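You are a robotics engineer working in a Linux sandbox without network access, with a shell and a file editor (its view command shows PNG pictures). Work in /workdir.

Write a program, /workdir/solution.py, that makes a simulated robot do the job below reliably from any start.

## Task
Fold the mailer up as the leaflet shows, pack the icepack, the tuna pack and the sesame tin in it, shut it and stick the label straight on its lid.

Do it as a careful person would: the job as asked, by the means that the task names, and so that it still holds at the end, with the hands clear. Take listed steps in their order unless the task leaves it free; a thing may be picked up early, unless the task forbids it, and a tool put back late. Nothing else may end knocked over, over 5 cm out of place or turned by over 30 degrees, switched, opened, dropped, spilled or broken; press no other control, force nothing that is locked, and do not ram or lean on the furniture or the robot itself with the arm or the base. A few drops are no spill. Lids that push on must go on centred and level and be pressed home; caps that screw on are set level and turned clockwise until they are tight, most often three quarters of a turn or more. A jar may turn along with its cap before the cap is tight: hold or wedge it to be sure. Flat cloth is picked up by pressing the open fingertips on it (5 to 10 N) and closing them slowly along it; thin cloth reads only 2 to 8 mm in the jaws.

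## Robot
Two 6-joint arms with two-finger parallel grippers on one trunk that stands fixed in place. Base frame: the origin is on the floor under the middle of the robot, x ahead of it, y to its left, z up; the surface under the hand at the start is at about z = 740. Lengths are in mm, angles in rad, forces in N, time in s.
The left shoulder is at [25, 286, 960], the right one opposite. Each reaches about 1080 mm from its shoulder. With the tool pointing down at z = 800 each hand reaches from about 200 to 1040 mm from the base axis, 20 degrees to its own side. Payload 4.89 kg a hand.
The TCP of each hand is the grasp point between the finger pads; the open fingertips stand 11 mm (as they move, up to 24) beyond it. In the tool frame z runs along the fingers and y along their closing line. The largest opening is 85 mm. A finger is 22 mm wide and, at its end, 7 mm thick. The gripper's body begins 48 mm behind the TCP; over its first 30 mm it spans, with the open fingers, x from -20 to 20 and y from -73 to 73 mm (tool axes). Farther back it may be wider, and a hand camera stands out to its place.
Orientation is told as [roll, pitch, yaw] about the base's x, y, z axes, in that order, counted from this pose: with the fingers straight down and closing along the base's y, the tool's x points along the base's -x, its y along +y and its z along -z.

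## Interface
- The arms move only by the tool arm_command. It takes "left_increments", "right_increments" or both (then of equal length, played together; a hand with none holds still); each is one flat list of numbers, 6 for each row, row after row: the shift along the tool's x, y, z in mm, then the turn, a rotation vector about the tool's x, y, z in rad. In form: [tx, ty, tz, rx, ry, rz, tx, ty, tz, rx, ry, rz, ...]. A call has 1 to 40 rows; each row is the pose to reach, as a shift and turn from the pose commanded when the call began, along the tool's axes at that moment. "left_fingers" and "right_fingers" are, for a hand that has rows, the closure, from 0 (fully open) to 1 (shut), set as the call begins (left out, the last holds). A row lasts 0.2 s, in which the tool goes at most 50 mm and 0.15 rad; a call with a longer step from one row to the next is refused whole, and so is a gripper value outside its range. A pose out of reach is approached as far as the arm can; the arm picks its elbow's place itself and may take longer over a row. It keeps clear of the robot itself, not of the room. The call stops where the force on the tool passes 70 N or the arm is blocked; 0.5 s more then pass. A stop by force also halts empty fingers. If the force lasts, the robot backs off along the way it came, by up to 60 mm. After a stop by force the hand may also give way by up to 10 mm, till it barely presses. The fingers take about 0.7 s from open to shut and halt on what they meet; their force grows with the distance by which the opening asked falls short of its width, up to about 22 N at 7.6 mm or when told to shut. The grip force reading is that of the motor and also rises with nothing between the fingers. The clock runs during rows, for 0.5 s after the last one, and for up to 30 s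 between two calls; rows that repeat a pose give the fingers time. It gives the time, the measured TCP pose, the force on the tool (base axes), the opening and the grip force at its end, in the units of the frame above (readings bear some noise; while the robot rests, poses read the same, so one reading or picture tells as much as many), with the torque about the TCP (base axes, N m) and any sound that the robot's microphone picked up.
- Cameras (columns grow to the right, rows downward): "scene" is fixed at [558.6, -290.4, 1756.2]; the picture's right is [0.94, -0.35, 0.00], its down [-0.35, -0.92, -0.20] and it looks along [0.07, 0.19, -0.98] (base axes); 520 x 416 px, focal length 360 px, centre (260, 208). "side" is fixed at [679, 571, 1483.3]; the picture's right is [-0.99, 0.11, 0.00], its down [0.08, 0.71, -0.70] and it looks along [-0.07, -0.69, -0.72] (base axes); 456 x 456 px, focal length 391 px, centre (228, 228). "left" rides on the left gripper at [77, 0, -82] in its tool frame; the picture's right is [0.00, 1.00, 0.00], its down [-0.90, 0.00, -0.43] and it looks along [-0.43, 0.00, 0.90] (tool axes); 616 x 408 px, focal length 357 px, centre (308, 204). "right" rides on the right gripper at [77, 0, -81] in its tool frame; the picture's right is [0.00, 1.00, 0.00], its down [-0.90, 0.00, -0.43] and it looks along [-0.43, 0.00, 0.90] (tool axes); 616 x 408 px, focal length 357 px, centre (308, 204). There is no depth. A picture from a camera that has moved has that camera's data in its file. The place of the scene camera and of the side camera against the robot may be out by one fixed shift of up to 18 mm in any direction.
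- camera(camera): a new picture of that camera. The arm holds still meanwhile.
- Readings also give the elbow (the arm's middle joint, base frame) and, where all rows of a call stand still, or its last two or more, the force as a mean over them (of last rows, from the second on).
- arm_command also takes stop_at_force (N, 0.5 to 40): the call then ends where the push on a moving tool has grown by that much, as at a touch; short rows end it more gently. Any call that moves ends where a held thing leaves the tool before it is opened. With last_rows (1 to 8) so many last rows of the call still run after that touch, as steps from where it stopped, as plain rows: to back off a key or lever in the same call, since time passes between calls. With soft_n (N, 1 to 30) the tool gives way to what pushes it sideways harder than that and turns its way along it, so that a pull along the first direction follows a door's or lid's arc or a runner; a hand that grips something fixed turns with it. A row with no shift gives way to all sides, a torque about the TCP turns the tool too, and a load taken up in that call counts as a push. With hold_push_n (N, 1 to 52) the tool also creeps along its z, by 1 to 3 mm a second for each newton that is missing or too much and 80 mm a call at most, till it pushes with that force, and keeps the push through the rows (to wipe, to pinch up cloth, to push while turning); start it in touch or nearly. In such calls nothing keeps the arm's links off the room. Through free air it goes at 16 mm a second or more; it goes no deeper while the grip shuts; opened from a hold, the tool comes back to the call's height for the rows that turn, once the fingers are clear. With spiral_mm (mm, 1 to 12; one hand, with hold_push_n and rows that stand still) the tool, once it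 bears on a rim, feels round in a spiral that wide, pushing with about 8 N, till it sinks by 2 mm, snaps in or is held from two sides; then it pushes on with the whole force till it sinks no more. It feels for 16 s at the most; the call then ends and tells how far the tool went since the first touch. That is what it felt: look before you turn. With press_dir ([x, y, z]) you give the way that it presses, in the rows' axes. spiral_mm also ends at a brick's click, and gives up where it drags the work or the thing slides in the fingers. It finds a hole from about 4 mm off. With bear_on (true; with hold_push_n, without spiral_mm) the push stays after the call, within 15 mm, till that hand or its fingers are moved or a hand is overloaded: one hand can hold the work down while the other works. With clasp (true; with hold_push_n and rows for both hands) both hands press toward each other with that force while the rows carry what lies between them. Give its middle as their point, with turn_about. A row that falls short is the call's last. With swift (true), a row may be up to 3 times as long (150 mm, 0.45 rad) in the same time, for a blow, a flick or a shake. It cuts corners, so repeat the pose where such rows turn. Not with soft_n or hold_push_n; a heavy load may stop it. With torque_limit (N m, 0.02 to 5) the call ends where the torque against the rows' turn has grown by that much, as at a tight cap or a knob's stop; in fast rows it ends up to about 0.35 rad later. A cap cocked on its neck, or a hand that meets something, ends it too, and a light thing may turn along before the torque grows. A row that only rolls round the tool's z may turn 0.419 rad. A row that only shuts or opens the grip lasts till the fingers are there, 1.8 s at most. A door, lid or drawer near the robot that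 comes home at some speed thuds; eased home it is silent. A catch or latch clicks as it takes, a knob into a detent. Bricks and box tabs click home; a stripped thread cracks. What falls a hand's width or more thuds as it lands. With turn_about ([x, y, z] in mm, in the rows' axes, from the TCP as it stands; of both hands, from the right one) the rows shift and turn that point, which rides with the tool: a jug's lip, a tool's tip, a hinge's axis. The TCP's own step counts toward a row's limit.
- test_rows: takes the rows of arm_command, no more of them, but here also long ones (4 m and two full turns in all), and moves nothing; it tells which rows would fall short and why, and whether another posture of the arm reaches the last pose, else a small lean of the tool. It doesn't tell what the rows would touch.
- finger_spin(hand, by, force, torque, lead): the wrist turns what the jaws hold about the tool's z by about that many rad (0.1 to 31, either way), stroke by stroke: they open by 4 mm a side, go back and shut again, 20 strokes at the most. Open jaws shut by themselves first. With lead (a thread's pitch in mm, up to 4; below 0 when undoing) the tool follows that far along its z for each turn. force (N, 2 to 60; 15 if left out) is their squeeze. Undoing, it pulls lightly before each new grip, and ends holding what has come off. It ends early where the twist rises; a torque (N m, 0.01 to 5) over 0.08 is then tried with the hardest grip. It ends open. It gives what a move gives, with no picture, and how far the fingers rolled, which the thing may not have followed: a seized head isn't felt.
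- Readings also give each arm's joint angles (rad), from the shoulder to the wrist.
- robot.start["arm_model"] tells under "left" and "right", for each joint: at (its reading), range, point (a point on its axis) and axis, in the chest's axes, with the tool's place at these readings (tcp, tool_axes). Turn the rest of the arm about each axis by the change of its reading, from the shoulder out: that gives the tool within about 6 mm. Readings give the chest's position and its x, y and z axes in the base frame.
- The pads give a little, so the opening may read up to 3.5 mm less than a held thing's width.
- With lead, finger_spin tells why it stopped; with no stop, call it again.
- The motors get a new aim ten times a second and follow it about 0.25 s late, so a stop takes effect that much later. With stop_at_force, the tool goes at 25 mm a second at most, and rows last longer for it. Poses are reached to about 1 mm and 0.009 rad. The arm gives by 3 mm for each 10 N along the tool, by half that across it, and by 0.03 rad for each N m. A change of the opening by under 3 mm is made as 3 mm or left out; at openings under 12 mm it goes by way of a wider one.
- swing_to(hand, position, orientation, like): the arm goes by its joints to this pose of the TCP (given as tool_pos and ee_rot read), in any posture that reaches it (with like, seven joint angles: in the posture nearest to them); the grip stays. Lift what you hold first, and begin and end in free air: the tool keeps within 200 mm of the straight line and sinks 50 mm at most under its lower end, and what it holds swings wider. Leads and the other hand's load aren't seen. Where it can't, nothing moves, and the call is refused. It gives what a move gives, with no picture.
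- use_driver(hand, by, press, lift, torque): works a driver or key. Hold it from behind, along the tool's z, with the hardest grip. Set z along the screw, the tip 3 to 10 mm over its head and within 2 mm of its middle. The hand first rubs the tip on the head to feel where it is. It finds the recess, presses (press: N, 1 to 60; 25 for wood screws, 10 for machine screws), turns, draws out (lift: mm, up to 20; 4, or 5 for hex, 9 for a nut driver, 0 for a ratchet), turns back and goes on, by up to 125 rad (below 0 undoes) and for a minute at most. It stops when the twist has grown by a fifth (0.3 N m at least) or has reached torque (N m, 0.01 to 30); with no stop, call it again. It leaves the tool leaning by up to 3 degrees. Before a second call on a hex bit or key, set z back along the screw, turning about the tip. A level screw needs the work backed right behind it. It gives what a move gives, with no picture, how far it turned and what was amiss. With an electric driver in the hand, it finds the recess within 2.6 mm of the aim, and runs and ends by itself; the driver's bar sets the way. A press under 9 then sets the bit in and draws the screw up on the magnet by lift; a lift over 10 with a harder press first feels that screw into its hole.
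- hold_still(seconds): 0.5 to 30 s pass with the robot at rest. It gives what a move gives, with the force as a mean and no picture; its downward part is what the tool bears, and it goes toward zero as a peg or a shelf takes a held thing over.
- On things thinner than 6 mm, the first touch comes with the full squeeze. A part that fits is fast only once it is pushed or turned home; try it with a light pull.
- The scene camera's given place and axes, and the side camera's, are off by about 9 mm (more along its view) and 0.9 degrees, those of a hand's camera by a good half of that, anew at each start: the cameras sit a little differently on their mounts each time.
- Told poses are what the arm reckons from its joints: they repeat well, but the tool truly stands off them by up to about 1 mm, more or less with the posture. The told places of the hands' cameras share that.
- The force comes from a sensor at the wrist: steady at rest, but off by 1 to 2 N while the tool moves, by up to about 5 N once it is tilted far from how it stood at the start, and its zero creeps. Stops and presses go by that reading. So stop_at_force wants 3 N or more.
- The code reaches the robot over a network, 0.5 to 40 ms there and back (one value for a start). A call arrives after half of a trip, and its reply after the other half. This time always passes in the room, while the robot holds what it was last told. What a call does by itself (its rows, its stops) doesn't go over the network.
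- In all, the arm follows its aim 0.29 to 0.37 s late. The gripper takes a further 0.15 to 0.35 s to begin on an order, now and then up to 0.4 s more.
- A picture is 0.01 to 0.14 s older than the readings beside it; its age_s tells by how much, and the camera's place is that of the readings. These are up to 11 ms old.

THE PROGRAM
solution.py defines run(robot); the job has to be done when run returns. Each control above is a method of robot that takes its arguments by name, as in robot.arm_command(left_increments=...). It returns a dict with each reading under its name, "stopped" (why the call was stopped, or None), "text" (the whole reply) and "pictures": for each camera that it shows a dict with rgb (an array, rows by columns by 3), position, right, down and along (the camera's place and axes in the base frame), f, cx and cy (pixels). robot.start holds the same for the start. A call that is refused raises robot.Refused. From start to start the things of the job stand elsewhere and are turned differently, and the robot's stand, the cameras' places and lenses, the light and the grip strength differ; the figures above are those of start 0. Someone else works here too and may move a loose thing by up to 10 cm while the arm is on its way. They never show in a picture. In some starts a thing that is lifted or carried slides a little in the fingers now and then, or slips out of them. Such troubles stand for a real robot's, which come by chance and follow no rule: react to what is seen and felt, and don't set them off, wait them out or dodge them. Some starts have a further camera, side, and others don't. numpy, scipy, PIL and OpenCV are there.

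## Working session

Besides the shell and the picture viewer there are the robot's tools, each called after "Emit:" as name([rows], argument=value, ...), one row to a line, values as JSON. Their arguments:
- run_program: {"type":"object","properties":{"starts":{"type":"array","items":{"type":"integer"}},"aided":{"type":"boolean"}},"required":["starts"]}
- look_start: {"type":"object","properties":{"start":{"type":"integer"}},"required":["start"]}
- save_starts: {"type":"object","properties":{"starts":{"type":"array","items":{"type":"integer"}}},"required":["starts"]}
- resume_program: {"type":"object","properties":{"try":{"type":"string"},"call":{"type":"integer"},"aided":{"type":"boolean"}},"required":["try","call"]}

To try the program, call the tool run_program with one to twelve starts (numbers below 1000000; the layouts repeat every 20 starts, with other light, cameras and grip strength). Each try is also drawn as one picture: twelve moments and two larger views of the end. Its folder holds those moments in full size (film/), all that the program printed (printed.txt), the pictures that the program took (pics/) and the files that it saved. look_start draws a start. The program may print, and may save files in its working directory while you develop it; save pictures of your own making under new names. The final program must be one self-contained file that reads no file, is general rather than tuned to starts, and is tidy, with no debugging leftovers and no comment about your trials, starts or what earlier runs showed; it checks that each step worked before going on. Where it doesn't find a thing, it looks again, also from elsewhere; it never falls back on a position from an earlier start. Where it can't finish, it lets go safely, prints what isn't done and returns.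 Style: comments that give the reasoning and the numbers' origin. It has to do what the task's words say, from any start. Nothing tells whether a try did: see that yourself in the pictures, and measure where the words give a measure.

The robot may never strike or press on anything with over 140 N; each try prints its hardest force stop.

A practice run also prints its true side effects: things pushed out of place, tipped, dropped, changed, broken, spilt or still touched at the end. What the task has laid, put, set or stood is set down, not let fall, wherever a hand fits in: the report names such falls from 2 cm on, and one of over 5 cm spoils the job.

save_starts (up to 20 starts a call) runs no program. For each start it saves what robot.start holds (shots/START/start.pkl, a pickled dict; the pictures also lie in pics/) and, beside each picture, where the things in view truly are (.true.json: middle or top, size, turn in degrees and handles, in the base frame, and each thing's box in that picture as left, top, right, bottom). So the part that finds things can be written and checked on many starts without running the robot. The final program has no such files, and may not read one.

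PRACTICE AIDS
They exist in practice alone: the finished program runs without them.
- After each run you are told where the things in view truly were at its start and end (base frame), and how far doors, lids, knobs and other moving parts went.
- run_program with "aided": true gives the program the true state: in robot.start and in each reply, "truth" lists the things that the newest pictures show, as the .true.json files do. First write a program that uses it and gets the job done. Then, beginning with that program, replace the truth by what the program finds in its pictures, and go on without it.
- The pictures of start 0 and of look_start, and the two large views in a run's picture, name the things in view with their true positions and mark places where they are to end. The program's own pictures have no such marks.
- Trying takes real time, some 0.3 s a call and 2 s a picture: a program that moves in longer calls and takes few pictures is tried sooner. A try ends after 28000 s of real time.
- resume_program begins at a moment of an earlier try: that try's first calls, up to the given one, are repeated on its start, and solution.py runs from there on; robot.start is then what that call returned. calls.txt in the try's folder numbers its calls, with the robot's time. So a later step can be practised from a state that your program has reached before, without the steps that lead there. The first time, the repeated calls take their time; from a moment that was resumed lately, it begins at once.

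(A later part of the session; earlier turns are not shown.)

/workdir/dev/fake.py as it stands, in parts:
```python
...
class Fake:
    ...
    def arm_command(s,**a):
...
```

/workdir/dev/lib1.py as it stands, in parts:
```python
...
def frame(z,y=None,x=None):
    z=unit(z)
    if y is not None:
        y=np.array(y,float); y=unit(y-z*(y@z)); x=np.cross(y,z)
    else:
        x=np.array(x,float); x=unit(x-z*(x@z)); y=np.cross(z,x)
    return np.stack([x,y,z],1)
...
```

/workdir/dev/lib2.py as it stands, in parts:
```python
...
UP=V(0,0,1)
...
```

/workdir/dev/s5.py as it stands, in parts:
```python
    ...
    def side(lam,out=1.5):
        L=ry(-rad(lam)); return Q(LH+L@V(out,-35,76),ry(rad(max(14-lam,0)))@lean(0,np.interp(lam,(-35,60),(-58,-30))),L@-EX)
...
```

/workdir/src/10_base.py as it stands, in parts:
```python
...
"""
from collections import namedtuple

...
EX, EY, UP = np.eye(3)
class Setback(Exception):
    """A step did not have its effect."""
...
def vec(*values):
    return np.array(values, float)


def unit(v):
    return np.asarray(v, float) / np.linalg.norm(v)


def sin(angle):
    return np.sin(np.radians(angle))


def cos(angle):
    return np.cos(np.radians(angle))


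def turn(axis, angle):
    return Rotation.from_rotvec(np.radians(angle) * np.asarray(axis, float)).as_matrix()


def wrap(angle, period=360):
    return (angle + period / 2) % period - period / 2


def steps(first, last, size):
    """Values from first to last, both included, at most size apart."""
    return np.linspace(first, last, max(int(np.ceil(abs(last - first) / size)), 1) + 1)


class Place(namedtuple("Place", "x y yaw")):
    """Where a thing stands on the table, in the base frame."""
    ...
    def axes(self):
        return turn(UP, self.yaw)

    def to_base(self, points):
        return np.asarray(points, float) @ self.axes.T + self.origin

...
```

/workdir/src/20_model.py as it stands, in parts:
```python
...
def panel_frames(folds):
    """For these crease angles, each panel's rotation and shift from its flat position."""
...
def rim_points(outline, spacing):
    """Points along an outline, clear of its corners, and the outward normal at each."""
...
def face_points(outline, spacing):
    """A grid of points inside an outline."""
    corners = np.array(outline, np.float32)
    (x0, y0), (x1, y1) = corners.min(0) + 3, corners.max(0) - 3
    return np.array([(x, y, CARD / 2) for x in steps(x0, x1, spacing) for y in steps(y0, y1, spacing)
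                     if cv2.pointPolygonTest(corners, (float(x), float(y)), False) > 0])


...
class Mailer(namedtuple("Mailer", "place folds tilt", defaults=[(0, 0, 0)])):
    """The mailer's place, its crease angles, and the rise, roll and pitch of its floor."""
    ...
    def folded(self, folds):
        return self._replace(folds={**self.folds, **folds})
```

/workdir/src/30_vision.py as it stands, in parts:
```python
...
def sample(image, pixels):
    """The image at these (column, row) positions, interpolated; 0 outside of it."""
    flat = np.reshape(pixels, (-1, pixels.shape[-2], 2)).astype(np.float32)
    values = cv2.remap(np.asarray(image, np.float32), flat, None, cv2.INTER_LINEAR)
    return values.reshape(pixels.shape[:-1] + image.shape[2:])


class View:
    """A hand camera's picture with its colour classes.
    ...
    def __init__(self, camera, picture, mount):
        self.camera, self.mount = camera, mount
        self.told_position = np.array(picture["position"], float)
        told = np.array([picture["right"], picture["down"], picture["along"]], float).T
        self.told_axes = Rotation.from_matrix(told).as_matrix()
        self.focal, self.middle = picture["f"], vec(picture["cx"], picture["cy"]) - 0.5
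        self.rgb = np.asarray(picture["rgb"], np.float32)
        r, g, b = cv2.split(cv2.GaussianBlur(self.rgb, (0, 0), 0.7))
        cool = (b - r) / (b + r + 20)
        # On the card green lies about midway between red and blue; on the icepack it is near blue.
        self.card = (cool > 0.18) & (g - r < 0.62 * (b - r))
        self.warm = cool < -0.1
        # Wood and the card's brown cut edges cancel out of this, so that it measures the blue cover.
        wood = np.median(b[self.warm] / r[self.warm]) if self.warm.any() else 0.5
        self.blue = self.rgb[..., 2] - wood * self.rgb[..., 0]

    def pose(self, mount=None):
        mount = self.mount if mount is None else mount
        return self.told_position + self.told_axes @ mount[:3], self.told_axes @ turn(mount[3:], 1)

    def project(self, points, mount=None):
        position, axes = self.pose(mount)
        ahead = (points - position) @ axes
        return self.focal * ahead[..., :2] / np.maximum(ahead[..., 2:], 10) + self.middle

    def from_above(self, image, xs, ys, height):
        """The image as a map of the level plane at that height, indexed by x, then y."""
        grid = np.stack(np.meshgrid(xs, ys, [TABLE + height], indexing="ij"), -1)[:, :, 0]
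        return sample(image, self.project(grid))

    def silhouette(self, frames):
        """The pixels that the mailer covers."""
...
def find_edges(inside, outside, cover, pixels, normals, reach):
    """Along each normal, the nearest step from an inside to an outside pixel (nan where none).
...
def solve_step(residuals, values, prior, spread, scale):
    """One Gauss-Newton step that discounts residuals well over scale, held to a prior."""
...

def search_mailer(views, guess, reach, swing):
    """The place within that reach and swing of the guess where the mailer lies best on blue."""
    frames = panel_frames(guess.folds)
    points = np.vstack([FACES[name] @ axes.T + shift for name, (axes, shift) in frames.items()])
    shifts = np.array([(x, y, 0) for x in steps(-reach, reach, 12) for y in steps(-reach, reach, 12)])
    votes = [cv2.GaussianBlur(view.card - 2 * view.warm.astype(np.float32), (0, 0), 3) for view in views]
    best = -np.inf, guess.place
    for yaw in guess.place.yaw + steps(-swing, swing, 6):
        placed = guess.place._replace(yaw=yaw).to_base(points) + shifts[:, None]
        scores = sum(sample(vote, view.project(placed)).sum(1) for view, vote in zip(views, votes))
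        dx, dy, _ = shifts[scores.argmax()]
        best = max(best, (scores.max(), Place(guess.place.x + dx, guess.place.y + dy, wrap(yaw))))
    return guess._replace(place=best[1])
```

View /workdir/tmp/a.png

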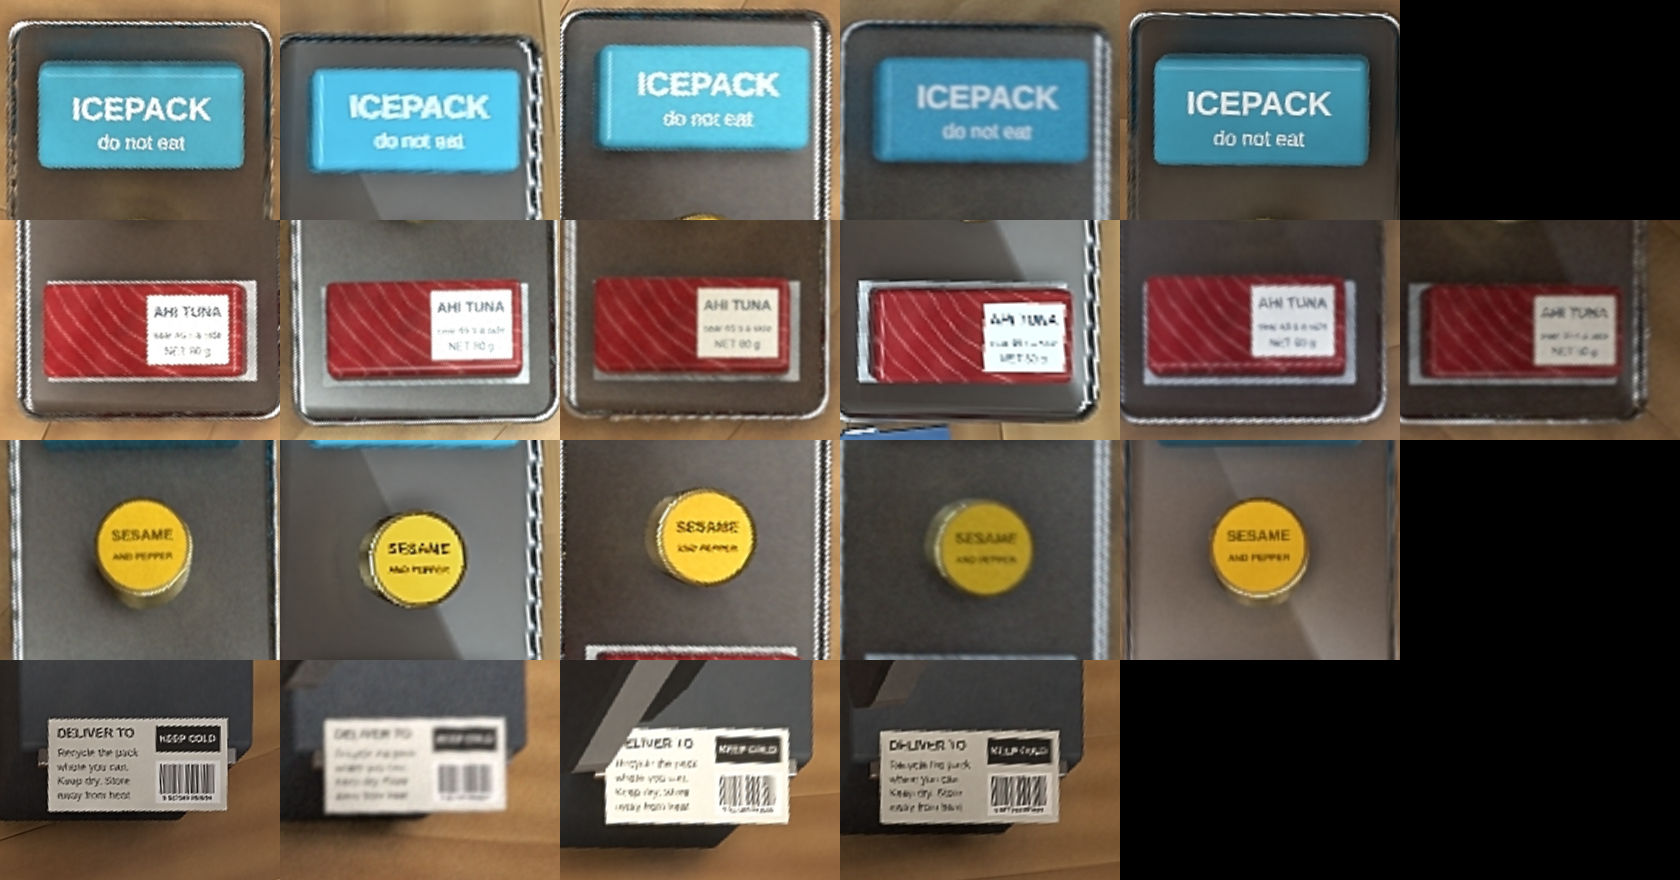

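```bash
cd /workdir && cat > dev/v4.py <<'E'
import pickle,json,glob,time,sys
for f in sorted(glob.glob('/workdir/src/[123]*.py')): exec(open(f).read())
np.set_printoptions(suppress=True,precision=2,linewidth=200)
def truth(k):
    T={}
    for f in glob.glob(f'/workdir/shots/{k}/pics/*.true.json'): T.update({t['name']:t for t in json.load(open(f))['things']})
    return T
S={}
for k in range(20):
  s=pickle.load(open(f'/workdir/shots/{k}/start.pkl','rb')); T=truth(k)
  for c in('left','right','scene','side'):
    v=View(c,s['pictures'][c],np.zeros(6)); r,g,b=cv2.split(v.rgb); w=(r>1.15*b)&(g>.6*r)&(g<r)&(r<250)&(r>50)
    wood=np.array([1,np.median(g[w]/r[w]),np.median(b[w]/r[w])]); gain=np.array([1,.75,.48])/wood
    if c in('left','right'): S.setdefault('wood',[]).append(wood)
    for name,z,ex,ey in(('icepack',20,20,45),('tuna pack',20,18,40),('sesame tin',20,13,13),('mailer',3,45,150),('label',75,18,40),('label feeder',75,25,45)):
        if name not in T or c in('scene','side'): continue
        t=T[name]; tp=Place(*t['centre'][:2],t['yaw']+90)
        px=v.project(tp.to_base(np.stack(np.meshgrid(np.arange(-ex,ex,2),np.arange(-ey,ey,2),[z],indexing='ij'),-1)[:,:,0]))
        ok=(px[...,0]>0)&(px[...,0]<615)&(px[...,1]>0)&(px[...,1]<265)
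        if ok.mean()<.4: continue
        p=sample(v.rgb,px)[ok]
        if name=='tuna pack': p=p[p[:,0]>1.5*p[:,1]]
        if len(p)<20: continue
        m=np.median(p,0); hsv=lambda m: cv2.cvtColor(np.float32([[m]])/255,cv2.COLOR_RGB2HSV)[0,0]
        S.setdefault(name,[]).append(np.r_[(hsv(m)+(30,0,0))%360-(30,0,0),(hsv(m*gain)+(30,0,0))%360-(30,0,0)])
    if c in('left','right'):
        H=cv2.cvtColor(np.float32(cv2.GaussianBlur(v.rgb,(0,0),1)*gain/255),cv2.COLOR_RGB2HSV)[w]; S.setdefault('woodhsv',[]).append(np.r_[np.percentile(H[:,0],(1,99)),np.percentile(H[:,1],(1,99))])
for n,a in S.items(): a=np.array(a); print(n,len(a),'\n  min',a.min(0),'\n  med',np.median(a,0),'\n  max',a.max(0))
E
python3 dev/v4.py
```

```text
wood 40 
  min [1.   0.71 0.44] 
  med [1.   0.78 0.52] 
  max [1.   0.87 0.65]
icepack 11 
  min [189.21   0.55   0.65 185.27   0.5    0.56] 
  med [193.01   0.6    0.84 189.11   0.55   0.74] 
  max [198.09   0.64   0.95 191.42   0.57   0.89]
sesame tin 16 
  min [40.9   0.67  0.51 40.47  0.74  0.51] 
  med [45.59  0.82  0.88 42.2   0.84  0.88] 
  max [52.    0.87  1.   45.67  0.88  1.  ]
mailer 25 
  min [210.93   0.46   0.44 208.3    0.44   0.4 ] 
  med [213.46   0.52   0.64 211.71   0.47   0.58] 
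  max [214.63   0.6    0.85 213.     0.51   0.79]
woodhsv 40 
  min [17.04 32.53  0.09  0.57] 
  med [22.8  35.65  0.24  0.6 ] 
  max [28.91 47.71  0.39  0.72]
tuna pack 15 
  min [-4.28  0.5   0.37 -0.98  0.57  0.37] 
  med [-1.04  0.69  0.57  0.59  0.71  0.57] 
  max [2.13 0.72 0.66 3.94 0.74 0.66]
label 9 
  min [30.44  0.06  0.59 35.95  0.08  0.59] 
  med [36.51  0.08  0.77 42.03  0.11  0.77] 
  max [216.11   0.15   0.99  47.72   0.14   0.99]
label feeder 4 
  min [206.24   0.01   0.17 171.48   0.     0.16] 
  med [213.72   0.06   0.27 201.29   0.03   0.24] 
  max [225.69   0.2    0.33 306.73   0.05   0.33]
```

```bash
cd /workdir && python3 - <<'E'
s=open('src/30_vision.py').read()
old=s[s.index("        r, g, b = cv2.split(cv2.GaussianBlur"):s.index("    def pose(self, mount=None):")]
new='''        self.smooth = cv2.GaussianBlur(self.rgb, (0, 0), 0.7) + 1
        self.hue, self.saturation, _ = cv2.split(cv2.cvtColor(self.smooth / 256, cv2.COLOR_RGB2HSV))
        red, _, blue = cv2.split(self.smooth)
        self.card = self.has_hue(220, 16, 0.3)
        self.warm = red > 1.2 * blue + 4
        # Wood and the card's brown cut edges cancel out of this, so that it measures the blue cover.
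        wood = np.median(blue[self.warm] / red[self.warm]) if self.warm.any() else 0.5
        self.blue = self.rgb[..., 2] - wood * self.rgb[..., 0]

    def has_hue(self, hue, spread, saturation):
        return (abs(wrap(self.hue - hue)) < spread) & (self.saturation > saturation)

'''
s=s.replace(old,new)
old=s[s.index("def search_mailer"):]
new='''def scan(votes, around, reach, swing):
    """The place, within that reach and swing, whose points gather the most votes.

    votes lists (view, image of votes, points in the thing's frame).
    """
    shifts = np.array([(x, y, 0) for x in steps(-reach, reach, 12) for y in steps(-reach, reach, 12)])
    votes = [(view, cv2.GaussianBlur(np.float32(image), (0, 0), 3), points) for view, image, points in votes]
    best = -np.inf, around
    for yaw in around.yaw + steps(-swing, swing, 6):
        turned = around._replace(yaw=yaw)
        scores = sum(sample(image, view.project(turned.to_base(points) + shifts[:, None])).mean(1)
                     for view, image, points in votes)
        dx, dy, _ = shifts[scores.argmax()]
        best = max(best, (scores.max(), Place(around.x + dx, around.y + dy, wrap(yaw))))
    return best[1]


def search_mailer(views, guess, reach, swing):
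    """The guess, moved to where it lies on the most blue and the least wood."""
    points = np.vstack([FACES[name] @ axes.T + shift for name, (axes, shift) in panel_frames(guess.folds).items()])
    votes = [(view, view.card - 2.0 * view.warm, points) for view in views]
    return guess._replace(place=scan(votes, guess.place, reach, swing))


def mismatch(views, mailer):
    """Blue outside of the mailer's silhouette plus wood inside of it, in pixels."""
    frames, near = mailer.frames(), np.ones((3, 3), np.uint8)
    masks = [view.silhouette(frames) for view in views]
    return sum(np.count_nonzero(view.card > cv2.dilate(mask, near)) + np.count_nonzero(view.warm & cv2.erode(mask, near))
               for view, mask in zip(views, masks))


def search_folds(views, guess, creases):
    """The guess, with each of these creases in turn at the angle that suits the pictures best."""
    for name in creases:
        expected = guess.folds.get(name, 0)
        # A pixel for each degree keeps a crease that hides in the silhouette at its expected angle.
        angle = min(expected + np.arange(-140, 100, 5), key=lambda a: abs(a - expected) + mismatch(
            views, guess.folded({name: a})))
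        guess = guess.folded({name: angle})
    return guess


# ---------------------------------------------------------------- finding the other things

# Sizes as measured from above, and the hues of the goods' tops.
Good = namedtuple("Good", "name length width colour")
GOODS = [
    Good("icepack", 105, 52, lambda view: view.has_hue(188, 15, 0.35)),
    Good("tuna pack", 100, 48, lambda view: view.has_hue(357, 11, 0.4)),
    Good("sesame tin", 50, 50, lambda view: view.has_hue(48, 12, 0.63)),
]
GOOD_HEIGHT, TRAY_FLOOR = 16, 4
LABEL_OUTLINE = [(-23, -45), (23, -45), (23, 45), (-23, 45)]
FEEDER_HEIGHT = 75


def find_good(views, good, top):
    """The place of a good whose top is at that height, with yaw along its length, or None."""
    found = []
    for view in views:
        x, y, z = view.pose()[0]
        xs, ys = x + np.arange(-500, 600), y + np.arange(-600, 600)
        mask = np.uint8(view.from_above(good.colour(view), xs, ys, top) > 0.5)
        # Closing the gaps that print and stickers leave makes the top one patch.
        mask = cv2.morphologyEx(mask, cv2.MORPH_CLOSE, np.ones((7, 7), np.uint8))
        for contour in cv2.findContours(mask, cv2.RETR_EXTERNAL, cv2.CHAIN_APPROX_SIMPLE)[0]:
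            (j, i), (a, b), angle = cv2.minAreaRect(contour)
            place = Place(xs[0] + i, ys[0] + j, wrap(-angle + 90 * (a > b), 180))
            misfit = max(abs(max(a, b) - good.length), abs(min(a, b) - good.width))
            if misfit < 13 and cv2.contourArea(contour) > 0.4 * a * b:
                # The steeper the view, the less the sides add to the patch.
                found.append((misfit + 10 * np.hypot(place.x - x, place.y - y) / (z - TABLE), place))
    return min(found)[1] if found else None


def search_label(views, around, reach):
    """Where a pale patch of the label's size has the feeder's dark top behind it."""
    label = face_points(LABEL_OUTLINE, 14) * (1, 1, 0) + UP * FEEDER_HEIGHT
    feeder = np.array([(x, y, FEEDER_HEIGHT) for x in (32, 57, 82, 107) for y in (-48, -16, 16, 48)])
    votes = []
    for view in views:
        # Wood's blue channel is about half as bright as the label and twice as bright as the feeder.
        shade = np.log2(view.smooth[..., 2] / np.median(view.smooth[..., 2][view.warm]))
        grey = view.saturation < 0.3
        # The fingertips come into the picture 10 degrees below its middle, widening toward its edge.
        rows, columns = np.indices(grey.shape)
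        clear = abs(columns - view.middle[0]) > 45 + 0.9 * (rows - view.middle[1] - 0.18 * view.focal)
        votes.append((view, clear * np.where(grey, np.clip(2 * shade + 1, -1, 1), -1), label))
        votes.append((view, clear * np.where(grey, np.clip(-2 * shade, -1, 1), -1), feeder))
    return scan(votes, around, reach, 60)


def fit_label(views, middle, axes, spread):
    """Fit the label's outline, from this guess with these spreads of shift and turn in its axes.

    Returns its middle, its axes and the share of its outline that bears them out.
    """
    rim, outward = rim_points(LABEL_OUTLINE, 4)

    def placed(v, points):
        return middle + (points @ turn(v[3:], 1).T + v[:3]) @ axes.T

    def residuals(v):
        return np.concatenate([np.sum((view.project(placed(v, rim[keep])) - seen) * normals, axis=1)
                               for view, (keep, seen, normals) in zip(views, pairs)])

    values = np.zeros(6)
    for reach in (24, 16, 10, 5, 3, 3):
        pairs = []
        for view in views:
            pixels = view.project(placed(values, rim))
            normals = view.project(placed(values, rim + outward)) - pixels
            normals /= np.linalg.norm(normals, axis=1, keepdims=True)
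            # The weakest channel is high on white alone. Print is told from the surroundings by
            # filling the paper's patch, which its 3 mm margin closes.
            white = view.rgb.min(axis=2)
            paper = np.percentile(sample(white, view.project(placed(values, rim * 0.7))), 85)
            patch = np.uint8((white > 0.68 * paper) & (view.saturation < 0.27))
            cv2.drawContours(patch, cv2.findContours(patch, cv2.RETR_EXTERNAL, cv2.CHAIN_APPROX_SIMPLE)[0], -1, 1, -1)
            cover = np.where(cv2.erode(patch, np.ones((3, 3), np.uint8)), paper, np.minimum(white, paper))
            offsets = find_edges(patch, 1 - patch, cover, pixels, normals, reach)
            keep = np.isfinite(offsets)
            pairs.append((keep, (pixels + normals * offsets[:, None])[keep], normals[keep]))
        if not any(keep.any() for keep, _, _ in pairs):
            return middle, axes, 0.0
        for _ in range(2):
            values = solve_step(residuals, values, np.zeros(6), np.array(spread, float), reach / 2)
    support = np.sum(abs(residuals(values)) < 1.5) / len(rim) / len(views)
    return placed(values, np.zeros(3)), axes @ turn(values[3:], 1), support


E
'''
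s=s.replace(old,new[:-2])
open('src/30_vision.py','w').write(s)
E
tail -5 src/30_vision.py; python3 - <<'E'
import re
s=open('/workdir/src/30_vision.py').read()
print(s.count('def '))
E
```

```text
  File "<stdin>", line 18
    new='''def scan(votes, around, reach, swing):
        ^
SyntaxError: unterminated triple-quoted string literal (detected at line 149)
bash: unexpected EOF while looking for matching `''
```

```bash
cd /workdir && cat > src/30_vision.py <<'EOF_SRC'
# ---------------------------------------------------------------- pictures

def sample(image, pixels):
    """The image at these (column, row) positions, interpolated; 0 outside of it."""
    flat = np.reshape(pixels, (-1, pixels.shape[-2], 2)).astype(np.float32)
    values = cv2.remap(np.asarray(image, np.float32), flat, None, cv2.INTER_LINEAR)
    return values.reshape(pixels.shape[:-1])


def square(size):
    return np.ones((size, size), np.uint8)


def contours(mask):
    return cv2.findContours(np.uint8(mask), cv2.RETR_EXTERNAL, cv2.CHAIN_APPROX_SIMPLE)[0]


class View:
    """A hand camera's picture with its colour classes, which ignore how bright it is.

    mount is the camera's error on its mount: a shift and a turn in its own axes.
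    """

    def __init__(self, camera, picture, mount):
        self.camera, self.mount = camera, mount
        self.told_position = np.array(picture["position"], float)
        told = np.array([picture["right"], picture["down"], picture["along"]], float).T
        self.told_axes = Rotation.from_matrix(told).as_matrix()
        self.focal, self.middle = picture["f"], vec(picture["cx"], picture["cy"]) - 0.5
        self.rgb = np.asarray(picture["rgb"], np.float32)
        self.smooth = cv2.GaussianBlur(self.rgb, (0, 0), 0.7) + 1
        self.hue, self.saturation, _ = cv2.split(cv2.cvtColor(self.smooth / 256, cv2.COLOR_RGB2HSV))
        red, _, blue = cv2.split(self.smooth)
        self.card = self.has_hue(220, 16, 0.3)
        self.warm = red > 1.2 * blue + 4
        # Wood and the card's brown cut edges cancel out of this, so that it measures the blue cover.
        wood = np.median(blue[self.warm] / red[self.warm]) if self.warm.any() else 0.5
        self.blue = self.rgb[..., 2] - wood * self.rgb[..., 0]

    def has_hue(self, hue, spread, saturation):
        return (abs(wrap(self.hue - hue)) < spread) & (self.saturation > saturation)

    def pose(self, mount=None):
        mount = self.mount if mount is None else mount
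        return self.told_position + self.told_axes @ mount[:3], self.told_axes @ turn(mount[3:], 1)

    def project(self, points, mount=None):
        position, axes = self.pose(mount)
        ahead = (points - position) @ axes
        return self.focal * ahead[..., :2] / np.maximum(ahead[..., 2:], 10) + self.middle

    def from_above(self, image, xs, ys, height):
        """The image as a map of the level plane at that height, indexed by x, then y."""
        grid = np.stack(np.meshgrid(xs, ys, [TABLE + height], indexing="ij"), -1)[:, :, 0]
        return sample(image, self.project(grid))

    def silhouette(self, frames):
        """The pixels that the mailer covers."""
        mask = np.zeros(self.card.shape, np.uint8)
        for name, (axes, shift) in frames.items():
            for z in (0, CARD):
                corners = np.array([(x, y, z) for x, y in PANELS[name].outline]) @ axes.T + shift
                cv2.fillPoly(mask, [np.round(self.project(corners) * 16).astype(np.int32)], 1, shift=4)
        return mask


def find_edges(inside, outside, cover, pixels, normals, reach):
    """Along each normal, the nearest step from an inside to an outside pixel (nan where none).

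    The step is placed to a fraction of a pixel by summing the cover over 3 px to either side.
    """
    offsets = np.arange(-reach - 3, reach + 3.1, 0.5)
    lines = pixels[:, None] + offsets[:, None] * normals[:, None]
    is_step = (sample(inside, lines)[:, :-12] > 0.9) & (sample(outside, lines)[:, 12:] > 0.9)
    windows = np.lib.stride_tricks.sliding_window_view(sample(cover, lines), 13, axis=1)
    high, low = windows[..., :2].mean(-1), windows[..., -2:].mean(-1)
    beyond = (windows.mean(-1) - (high + low) / 2) / np.maximum(high - low, 1) * 6.5
    found = np.where(is_step & (abs(beyond) < 0.6), offsets[6:-6] + beyond, np.inf)
    nearest = found[np.arange(len(found)), abs(found).argmin(1)]
    return np.where(np.isfinite(nearest), nearest, np.nan)


def solve_step(residuals, values, prior, spread, scale):
    """One Gauss-Newton step that discounts residuals well over scale, held to a prior."""
    errors = residuals(values)
    slopes = np.array([(residuals(values + d) - errors) / 0.01 for d in 0.01 * np.eye(len(values))]).T
    # Neighbouring points share their errors, so each counts as if it were good to only 1.5 px.
    weighted = slopes.T / (1 + (errors / scale) ** 2) ** 2 / 1.5 ** 2
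    normal = weighted @ slopes + np.diag(spread ** -2.0)
    return values - np.linalg.solve(normal, weighted @ errors + (values - prior) / spread ** 2)


def scan(votes, around, reach, swing):
    """The place, within that reach and swing, whose points gather the most votes.

    votes lists (view, image of votes, points in the thing's frame).
    """
    shifts = np.array([(x, y, 0) for x in steps(-reach, reach, 12) for y in steps(-reach, reach, 12)])
    votes = [(view, cv2.GaussianBlur(np.float32(image), (0, 0), 3), points) for view, image, points in votes]
    best = -np.inf, around
    for yaw in around.yaw + steps(-swing, swing, 6):
        turned = around._replace(yaw=yaw)
        scores = sum(sample(image, view.project(turned.to_base(points) + shifts[:, None])).mean(1)
                     for view, image, points in votes)
        dx, dy, _ = shifts[scores.argmax()]
        best = max(best, (scores.max(), Place(around.x + dx, around.y + dy, wrap(yaw))))
    return best[1]


# ---------------------------------------------------------------- finding the mailer

def outline_edges(view, frames, reach):
    """Points on the mailer's silhouette, with the card-to-table edges seen near them."""
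    names, points, pixels, normals = [], [], [], []
    for name, (axes, shift) in frames.items():
        rim, outward = RIMS[name]
        rim = rim + UP * CARD * (axes[:, 2] @ (view.pose()[0] - shift) > 0)
        at, ahead, out = (view.project((rim + d) @ axes.T + shift) for d in (0, np.cross(UP, outward), outward))
        normal = (ahead - at)[:, ::-1] * (1, -1)
        normal *= np.sign(np.sum(normal * (out - at), axis=1, keepdims=True))
        names += [name] * len(rim)
        points.append(rim)
        pixels.append(at)
        normals.append(normal / (np.linalg.norm(normal, axis=1, keepdims=True) + 1e-9))
    names, points, pixels, normals = np.array(names), *map(np.vstack, (points, pixels, normals))
    offsets = find_edges(view.card, view.warm, view.blue, pixels, normals, reach)
    # The cut edge beside a face is at most the card's thickness wide.
    distance = np.linalg.norm(view.pose()[0] - frames["floor"][1])
    beyond = pixels + normals * (2 + CARD * view.focal / distance)
    keep = np.isfinite(offsets) & (sample(view.silhouette(frames), beyond) < 0.1)
    return names[keep], points[keep], (pixels + normals * offsets[:, None])[keep], normals[keep]


def fit_mailer(views, guess, loose=None, mounts=None):
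    """Fit the mailer's outline to the pictures.

    loose maps the creases that may differ from the guess to their spread. With mounts, the
    cameras' errors are fitted too, and updated in place. Returns the mailer and how many
    outline points bear it out.
    """
    loose, mounts = loose or {}, mounts or {}
    prior = np.r_[guess.place, 0, 0, 0, [guess.folds.get(name, 0) for name in loose], np.zeros(6 * len(mounts))]
    tilt = (1.0, 0.3, 0.7) if guess.folds else (0.01, 0.01, 0.01)
    spread = np.r_[20, 20, 8, tilt, list(loose.values()), [5, 5, 5, 0.6, 0.6, 0.6] * len(mounts)]
    values = np.concatenate([prior[:6 + len(loose)], *mounts.values()])

    def unpack(v):
        mailer = Mailer(Place(*v[:3]), guess.folds, tuple(v[3:6])).folded(dict(zip(loose, v[6:])))
        return mailer, dict(zip(mounts, v[6 + len(loose):].reshape(-1, 6)))

    def residuals(v):
        mailer, trial_mounts = unpack(v)
        frames, errors = mailer.frames(), []
        for view, (names, points, seen, normals) in zip(views, pairs):
            placed = points.copy()
            for name in set(names):
                placed[names == name] = points[names == name] @ frames[name][0].T + frames[name][1]
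            errors.append(np.sum((view.project(placed, trial_mounts.get(view.camera)) - seen) * normals, axis=1))
        return np.concatenate(errors)

    for reach in (24, 18, 12, 8, 5, 3, 3):
        frames = unpack(values)[0].frames()
        pairs = [outline_edges(view, frames, reach) for view in views]
        for _ in range(2):
            values = solve_step(residuals, values, prior, spread, reach / 2)
        for camera, mount in unpack(values)[1].items():
            mounts[camera][:] = mount
    return unpack(values)[0], int(np.sum(abs(residuals(values)) < 1.2))


def search_mailer(views, guess, reach, swing):
    """The guess, moved to where it lies on the most blue and the least wood."""
    frames = panel_frames(guess.folds)
    points = np.vstack([FACES[name] @ axes.T + shift for name, (axes, shift) in frames.items()])
    votes = [(view, view.card - 2.0 * view.warm, points) for view in views]
    return guess._replace(place=scan(votes, guess.place, reach, swing))


def mismatch(views, mailer):
    """Blue outside of the mailer's silhouette plus wood inside of it, in pixels."""
    frames, count = mailer.frames(), 0
    for view in views:
        mask = view.silhouette(frames)
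        count += np.count_nonzero(view.card > cv2.dilate(mask, square(3)))
        count += np.count_nonzero(view.warm & cv2.erode(mask, square(3)))
    return count


def search_folds(views, guess, creases):
    """The guess, with each of these creases in turn at the angle that suits the pictures best."""
    for name in creases:
        expected = guess.folds.get(name, 0)
        # A pixel for each degree keeps a panel that hides in the silhouette at its expected angle.
        angle = min(expected + np.arange(-140, 100, 5),
                    key=lambda a: abs(a - expected) + mismatch(views, guess.folded({name: a})))
        guess = guess.folded({name: angle})
    return guess


# ---------------------------------------------------------------- finding the other things

# Sizes as measured from above, and the hues of the goods' tops.
Good = namedtuple("Good", "name length width hue")
GOODS = [
    Good("icepack", 105, 52, (188, 15, 0.35)),
    Good("tuna pack", 100, 48, (357, 11, 0.4)),
    Good("sesame tin", 50, 50, (48, 12, 0.63)),
]
GOOD_HEIGHT, TRAY_FLOOR = 16, 4
LABEL_OUTLINE = [(-23, -45), (23, -45), (23, 45), (-23, 45)]
FEEDER_HEIGHT = 75


def find_good(views, good, top):
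    """The place of a good whose top is at that height, with yaw along its length, or None."""
    found = []
    for view in views:
        x, y, z = view.pose()[0]
        xs, ys = x + np.arange(-500, 600), y + np.arange(-600, 600)
        mask = np.uint8(view.from_above(view.has_hue(*good.hue), xs, ys, top) > 0.5)
        # Closing the gaps that print and stickers leave makes the top one patch.
        for contour in contours(cv2.morphologyEx(mask, cv2.MORPH_CLOSE, square(7))):
            (j, i), (a, b), angle = cv2.minAreaRect(contour)
            place = Place(xs[0] + i, ys[0] + j, wrap(90 * (a > b) - angle, 180))
            misfit = max(abs(max(a, b) - good.length), abs(min(a, b) - good.width))
            if misfit < 13 and cv2.contourArea(contour) > 0.4 * a * b:
                # The steeper the view, the less the sides add to the patch.
                found.append((misfit + 10 * np.hypot(place.x - x, place.y - y) / (z - TABLE), place))
    return min(found)[1] if found else None


def search_label(views, around, reach):
    """Where a pale patch of the label's size has the feeder's dark top behind it."""
    label = face_points(LABEL_OUTLINE, 14) * (1, 1, 0) + UP * FEEDER_HEIGHT
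    feeder = np.array([(x, y, FEEDER_HEIGHT) for x in (32, 57, 82, 107) for y in (-48, -16, 16, 48)])
    votes = []
    for view in views:
        # In the blue channel wood is about half as bright as the label and twice as bright as the feeder.
        shade = np.log2(view.smooth[..., 2] / np.median(view.smooth[..., 2][view.warm]))
        grey = view.saturation < 0.3
        # The shut fingers, dark too, come in 10 degrees below the picture's middle and widen from there.
        rows, columns = np.indices(grey.shape)
        clear = abs(columns - view.middle[0]) > 45 + 0.9 * (rows - view.middle[1] - 0.18 * view.focal)
        votes.append((view, clear * np.where(grey, np.clip(2 * shade + 1, -1, 1), -1), label))
        votes.append((view, clear * np.where(grey, np.clip(-2 * shade, -1, 1), -1), feeder))
    return scan(votes, around, reach, 60)


def fit_label(views, middle, axes, spread):
    """Fit the label's outline, from this guess with these spreads of shift and turn in its axes.

    Returns its middle, its axes and the share of its outline that bears them out.
    """
    rim, outward = rim_points(LABEL_OUTLINE, 4)

    def placed(v, points):
        return middle + (points @ turn(v[3:], 1).T + v[:3]) @ axes.T

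    def paper_edges(view, reach):
        pixels = view.project(placed(values, rim))
        normals = view.project(placed(values, rim + outward)) - pixels
        normals /= np.linalg.norm(normals, axis=1, keepdims=True)
        # The weakest channel is high on white alone. The print is filled in, as the margin encloses it.
        white = view.rgb.min(axis=2)
        paper = np.percentile(sample(white, view.project(placed(values, rim * 0.7))), 85)
        patch = np.uint8((white > 0.68 * paper) & (view.saturation < 0.27))
        cv2.drawContours(patch, contours(patch), -1, 1, -1)
        cover = np.where(cv2.erode(patch, square(3)), paper, np.minimum(white, paper))
        offsets = find_edges(patch, 1 - patch, cover, pixels, normals, reach)
        keep = np.isfinite(offsets)
        return rim[keep], (pixels + normals * offsets[:, None])[keep], normals[keep]

    def residuals(v):
        return np.concatenate([np.sum((view.project(placed(v, points)) - seen) * normals, axis=1)
                               for view, (points, seen, normals) in zip(views, pairs)])

    values = np.zeros(6)
    for reach in (24, 16, 10, 5, 3, 3):
        pairs = [paper_edges(view, reach) for view in views]
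        for _ in range(2):
            values = solve_step(residuals, values, np.zeros(6), np.array(spread, float), reach / 2)
    support = np.sum(abs(residuals(values)) < 1.5) / len(rim) / len(views)
    return placed(values, np.zeros(3)), axes @ turn(values[3:], 1), support


EOF_SRC
cat > dev/v5.py <<'EOF_SRC'
import pickle,json,glob,time,sys
for f in sorted(glob.glob('/workdir/src/[123]*.py')): exec(open(f).read())
np.set_printoptions(suppress=True,precision=1,linewidth=200)
def truth(k):
    T={}
    for f in glob.glob(f'/workdir/shots/{k}/pics/*.true.json'): T.update({t['name']:t for t in json.load(open(f))['things']})
    return T
for k in range(20):
    s=pickle.load(open(f'/workdir/shots/{k}/start.pkl','rb')); T=truth(k); V=[View(c,s['pictures'][c],np.zeros(6)) for c in('left','right')]; t0=time.time()
    def tp(n,o=90): t=T[n]; return Place(*t['centre'][:2],t['yaw']+o)
    o=[k]
    g=search_mailer(V,Mailer(Place(620,0,0),{}),300,90); g,n=fit_mailer(V,g); o+=['M',np.array(g.place)-tp('mailer'),n]
    for G in GOODS:
        p=find_good(V,G,20); 
        if p: d=np.array(p)-tp(G.name,0); d[2]=wrap(d[2],180)*(G.length>60); o+=[G.name[0],d]
        else: o+=['-']
    p=search_label(V,Place(700,-300,0),300); m,a,q=fit_label(V,p.to_base((0,0,75)),p.axes,(10,10,.01,.01,.01,6)); o+=['L',np.r_[m[:2],np.degrees(np.arctan2(a[1,0],a[0,0]))]-tp('label'),round(q,2)]
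    print(*o,round(time.time()-t0,1))
EOF_SRC
python3 dev/v5.py
```

```text
0 M [-3.9  1.6 -0.5] 107 i [ 1.9  0.8 -1.1] t [-2.   0.1 -0.1] s [3.4 1.5 0. ] L [ 61.  -13.7 -66.9] 0.04 4.6
1 M [ 1.3 -1.4  0.5] 142 i [-3.1  2.2 -0. ] t [-1.3 -0.7  0.1] s [0.9 0.1 0. ] L [3.1 0.4 0.3] 0.5 4.5
2 M [-4.4  7.9  0. ] 49 i [-2.3  1.1  1.2] t [-0.7 -1.7  1.5] s [ 1.5 -2.7 -0. ] L [ 43.2  68.9 -90.7] 0.25 4.6
3 M [-0.6  4.8 -2.2] 46 i [ 1.4  3.5 -0.1] t [ 5.2  0.5 -0.1] s [ 6.3 -0.2  0. ] L [-5.1 -8.2  3.8] 0.15 4.5
4 M [ 0.6 -3.   0.2] 129 i [-3.7 -4.5 -0.3] t [-4.7 -2.2 -0.7] s [-0.4 -4.5 -0. ] L [2.5 2.7 1.1] 0.5 4.4
5 M [-6.4  5.4  0.2] 177 i [-3.3 -2.4  0.7] t [-3.  -3.1  0.7] s [ 1.4 -1.2  0. ] L [-2.7  1.8  1.1] 0.45 4.6
6 M [ 3.2 -0.8  0.2] 126 i [-2.8  5.7 -0.5] t [-2.5  5.8 -0.6] s [0.7 7.2 0. ] L [-8.  -8.6 -2.9] 0.17 4.4
7 M [-4.  -2.1  0.6] 86 - t [ 6.2 -1.9  0.5] s [11.6 -1.8  0. ] L [-2.8  5.7  0.4] 0.5 4.5
8 M [-2.  -0.3 -0.8] 148 i [-0.1  0.2 -0.6] t [-1.2 -0.2  0. ] s [1.8 2.3 0. ] L [ 48.  -40.1  64.8] 0.11 4.7
9 M [-1.  -2.9  0.3] 111 - t [ 1.4  1.7 -0.4] s [5.6 0.3 0. ] L [ 25.3  38.1 -48.6] 0.05 4.4
10 M [-3.3 -3.6 -0.5] 101 i [2.4 7.4 0.3] t [4.6 6.3 0.5] s [7.3 6.3 0. ] L [-2.5 -4.1  1.1] 0.38 4.4
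11 M [ 6.2  1.4 -0.4] 163 - t [ 3.9 -6.9  0.3] s [ 7.9 -7.6 -0. ] L [ 71.1  54.1 -89.7] 0.22 4.4
12 M [ 2.  -3.3  0.5] 147 i [ 1.   7.3 -0.1] t [1.4 2.2 0. ] s [ 4.8  4.4 -0. ] L [ 24.  -31.9  35.8] 0.02 4.3
13 M [ 2.7  2.8 -0.7] 191 i [-1.   0.1 -0.4] t [ 1.8  1.4 -0.3] s [ 5.5  0.2 -0. ] L [ -2.9  39.9 -81.4] 0.12 4.3
14 M [-0.4 -2.6  1.5] 90 i [-12.5   3.8  -0. ] t [-5.7  6.6 -0.4] s [-6.6  5.4 -0. ] L [197.8 363.4  44.3] 0.06 4.4
15 M [ 9.3  6.5 -0.5] 190 - t [-8.8  4.2  0. ] s [-2.4  5.3  0. ] L [ 6.2  2.7 16.4] 0.14 4.6
16 M [-5.8  3.3 -0.1] 114 - t [-6.7 -3.8  0.5] s [ 0.1 -1.2  0. ] L [-0.8  1.7  0.9] 0.48 4.6
17 M [ 4.  -6.4  0.6] 88 i [-1.2  0.   1. ] t [-0.7  0.5  1. ] s [2.6 0.8 0. ] L [41.6 -5.9 65.9] 0.03 4.4
18 M [-6.   9.4 -0.2] 115 i [-21.9  -4.    0.3] - s [-8.8 -5.9  0. ] L [72.1 23.4 89.8] 0.21 4.2
19 M [4.8 6.  0.3] 121 i [-12.   -1.1   0. ] t [-2.  -0.6  0. ] - L [ 25.8 -28.   63.9] 0.11 4.4
```

```bash
cd /workdir && cat > src/40_arms.py <<'EOF_SRC'
# ---------------------------------------------------------------- tool poses

Pose = namedtuple("Pose", "position axes")
FULL_GAP = 85.0
SHUT_TIP = vec(0, 0, 24)
CAMERA_ON_TOOL, CAMERA_TILT = vec(77, 0, -82), 25.5


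def pointing(along, camera):
    """Tool axes with the fingers along that direction and the camera's side toward the other."""
    z = unit(along)
    x = unit(camera - z * (z @ camera))
    return np.column_stack([x, np.cross(z, x), z])


def lean(x, y, camera=-EX):
    """Tool axes with the fingers down and the wrist leaning by these angles toward +x and +y."""
    return pointing(-vec(sin(x) / cos(x), sin(y) / cos(y), 1), camera)


def between_tips(gap):
    """The tool's point midway between the fingertips, which swing back on 57 mm links as they open."""
    return vec(0, 0, 24.2 - 0.93 * (57.1 - np.sqrt(57.1 ** 2 - (gap / 2 - 5) ** 2)))


def pad_end(axes, gap, side):
    """The tool's point at the end of the pad of the finger on that side."""
    return between_tips(gap) + EY * np.sign(axes[:, 1] @ side) * gap / 2


def foremost(axes, direction, gap=0, side=None):
    """The tool's point that meets a plane first: on the shut tips, or on the finger on that side."""
    # A fingertip's corners: across its width, out from the pad's face and back from its end.
    corners = np.array([(sign * x, y, -z) for sign in (1, -1) for x, y, z in (
        (9, 0, 0), (11, 0, 2), (9, 6.5, 0), (11, 6.5, 2), (7.5, 13, 6.5))])
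    if side is None:
        corners = corners[corners[:, 1] > 0]
        corners = np.vstack([corners, corners * (1, -1, 1)]) + SHUT_TIP
    else:
        corners = corners * (1, np.sign(axes[:, 1] @ side), 1) + pad_end(axes, gap, side)
    ahead = axes.T @ direction
    depths = corners @ ahead
    # Corners within a millimetre or so of each other share the contact.
    middle = np.average(corners, axis=0, weights=np.exp((depths - depths.max()) / 0.7))
    return middle + ahead * (depths.max() - middle @ ahead)


def tip_at(point, axes, on_tool=SHUT_TIP):
    """The pose with these axes that brings that point of the tool to the point."""
    return Pose(np.asarray(point, float) - axes @ on_tool, axes)


def touching(point, axes, direction=-UP):
    """The pose in which the shut fingertips, going in that direction, just touch at the point."""
    return tip_at(point, axes, foremost(axes, direction))


def camera_at(position, target, fingers=EX):
    """The pose in which the camera looks from there at the target, the fingers to that side of it."""
    axes = pointing(np.subtract(target, position), -fingers) @ turn(EY, CAMERA_TILT)
    return tip_at(position, axes, CAMERA_ON_TOOL)


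def shifted(pose, by):
    return Pose(pose.position + by, pose.axes)


def swung(pose, centre, axis, angle):
    swing = turn(axis, angle)
    return Pose(centre + swing @ (pose.position - centre), swing @ pose.axes)


class Frame(namedtuple("Frame", "place mirror")):
    """A thing's frame, with y reversed if mirror is -1. The gripper is its own mirror image."""

    @property
    def axes(self):
        return self.place.axes * (1, self.mirror, 1)

    def to_base(self, pose):
        return Pose(self.place.origin + self.axes @ pose.position, self.axes @ pose.axes * (1, self.mirror, 1))

    def from_base(self, pose):
        return Pose((pose.position - self.place.origin) @ self.axes, self.axes.T @ pose.axes * (1, self.mirror, 1))


# ---------------------------------------------------------------- moving the arms

class Arms:
    """Both hands, moved through poses given in the frame that the work is done in."""

    def __init__(self, robot):
        self.robot, self.readings = robot, robot.start
        self.frame = Frame(Place(0, 0, 0), 1)
        self.hands = {side: Hand(self, side) for side in ("left", "right")}
        self.clicked = False

    def move(self, paths, gaps=None, step=40, dwell=0, **options):
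        """Take hands through their poses together, step mm a row; True if a touch ended it."""
        count = max(map(len, paths.values()))
        legs = [[hand.commanded] + [self.frame.to_base(pose) for pose in path + path[-1:] * (count - len(path))]
                for hand, path in paths.items()]
        rows = []
        for i in range(count):
            spans = [(leg[i], leg[i + 1].position - leg[i].position,
                      Rotation.from_matrix(leg[i].axes.T @ leg[i + 1].axes).as_rotvec()) for leg in legs]
            # A row may turn by 0.15 rad at the most.
            size = max(max(np.linalg.norm(shift) / step, np.linalg.norm(spin) / 0.13) for _, shift, spin in spans)
            rows += [[Pose(start.position + shift * part, start.axes @ Rotation.from_rotvec(spin * part).as_matrix())
                      for start, shift, spin in spans] for part in steps(0, 1, 1 / max(size, 1))[1:]]
        rows += rows[-1:] * dwell
        for hand, gap in (gaps or {}).items():
            if gap is not None:
                options[f"{hand.side}_fingers"] = float(np.clip(1 - gap / FULL_GAP, 0, 1))
        while rows:
            stopped = self.send(list(paths), rows[:40], options)
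            if stopped and "held thing left" in stopped:
                # Said also when a pinched flap springs out of opening fingers. Steps that carry
                # something check their grip themselves.
                rows = rows[int(re.search(r"row (\d+)", stopped).group(1)):]
            elif stopped and "stop_at_force" not in options:
                raise Setback(stopped)
            elif stopped:
                return True
            else:
                rows = rows[40:]
        for hand in paths:
            hand.settle("hold_push_n" in options)
        return False

    def send(self, hands, rows, options):
        increments = {}
        for hand, poses in zip(hands, zip(*rows)):
            origin, axes = hand.commanded
            increments[f"{hand.side}_increments"] = [float(value) for pose in poses for value in (
                *(pose.position - origin) @ axes, *Rotation.from_matrix(axes.T @ pose.axes).as_rotvec())]
        self.readings = self.robot.arm_command(**increments, **options)
        self.clicked |= "click" in str(self.readings.get("heard"))
        for hand, pose in zip(hands, rows[-1]):
            hand.commanded = pose
        if self.readings["stopped"]:
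            for hand in self.hands.values():
                hand.commanded = hand.measured
        return self.readings["stopped"]


class Hand:
    """One hand. Rows count from the commanded pose, which the robot doesn't tell; it is tracked here."""

    def __init__(self, arms, side):
        self.arms, self.side = arms, side
        self.commanded, self.loaded = self.measured, False
        self.mount = np.zeros(6)

    def reading(self, name):
        return self.arms.readings[f"{self.side}_{name}"]

    @property
    def measured(self):
        axes = Rotation.from_euler("xyz", self.reading("ee_rot")).as_matrix() * (-1, 1, -1)
        return Pose(np.array(self.reading("tool_pos"), float), axes)

    @property
    def pose(self):
        return self.arms.frame.from_base(self.measured)

    @property
    def aim(self):
        return self.arms.frame.from_base(self.commanded)

    @property
    def gap(self):
        return self.reading("finger_gap")

    @property
    def force(self):
        force = self.arms.readings.get(f"{self.side}_mean force", self.reading("contact_force"))
        return np.array(force, float) @ self.arms.frame.axes

    def point(self, on_tool=SHUT_TIP):
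        return self.pose.position + self.pose.axes @ on_tool

    def settle(self, pushing):
        """Bring the tracked command up to date, and make sure that the pose was reached."""
        load = np.linalg.norm(self.force)
        if pushing or self.loaded:
            # A held push moves the command unseen. It equals the reading again once the hand is free.
            self.commanded, self.loaded = self.measured, pushing or load > 6
        elif np.linalg.norm(self.measured.position - self.commanded.position) > 8 + 0.45 * load:
            raise Setback(f"the {self.side} hand fell short of its pose")

    def move(self, *path, gap=None, **options):
        return self.arms.move({self: list(path)}, {self: gap}, **options)

    def shift(self, by, **options):
        return self.move(shifted(self.aim, np.asarray(by, float)), **options)

    def grip(self, gap, dwell=4):
        self.move(self.aim, gap=gap, dwell=dwell)

    def push(self, force, direction, *path, **options):
        """Push that way with that force, along the path or on the spot."""
        press = self.commanded.axes.T @ self.arms.frame.axes @ unit(direction)
        self.move(*(path or [self.aim]), hold_push_n=force, press_dir=press.tolist(), **options)

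    def view(self):
        return View(self.side, self.arms.robot.camera(camera=self.side)["pictures"][self.side], self.mount)


EOF_SRC
sed -i 's/^from collections import namedtuple/import re\nfrom collections import namedtuple/' src/10_base.py; grep -n "" runs/042_start43/calls.txt | sed -n '1,12p;118,135p' | cut -c1-220
```

```text
1:1 2.1 s arm_command
2:2 3.9 s arm_command
3:3 6.4 s arm_command
4:4 11.0 s arm_command
5:5 12.8 s arm_command
6:6 14.3 s arm_command
7:7 16.2 s arm_command
8:8 18.1 s arm_command
9:9 20.5 s arm_command
10:10 22.8 s arm_command
11:11 25.1 s arm_command
12:12 26.4 s arm_command
118:118 256.9 s arm_command
119:119 258.8 s arm_command
120:120 260.1 s arm_command
121:121 263.0 s arm_command
122:122 265.5 s arm_command
123:123 269.0 s arm_command
124:124 270.5 s arm_command
125:125 271.8 s arm_command
126:126 273.3 s arm_command
127:127 274.6 s arm_command
128:128 276.7 s arm_command
129:129 278.4 s arm_command
130:130 281.1 s arm_command
131:131 282.6 s arm_command
132:132 284.5 s arm_command
133:133 285.8 s arm_command
134:134 287.3 s arm_command
135:135 289.6 s arm_command
```

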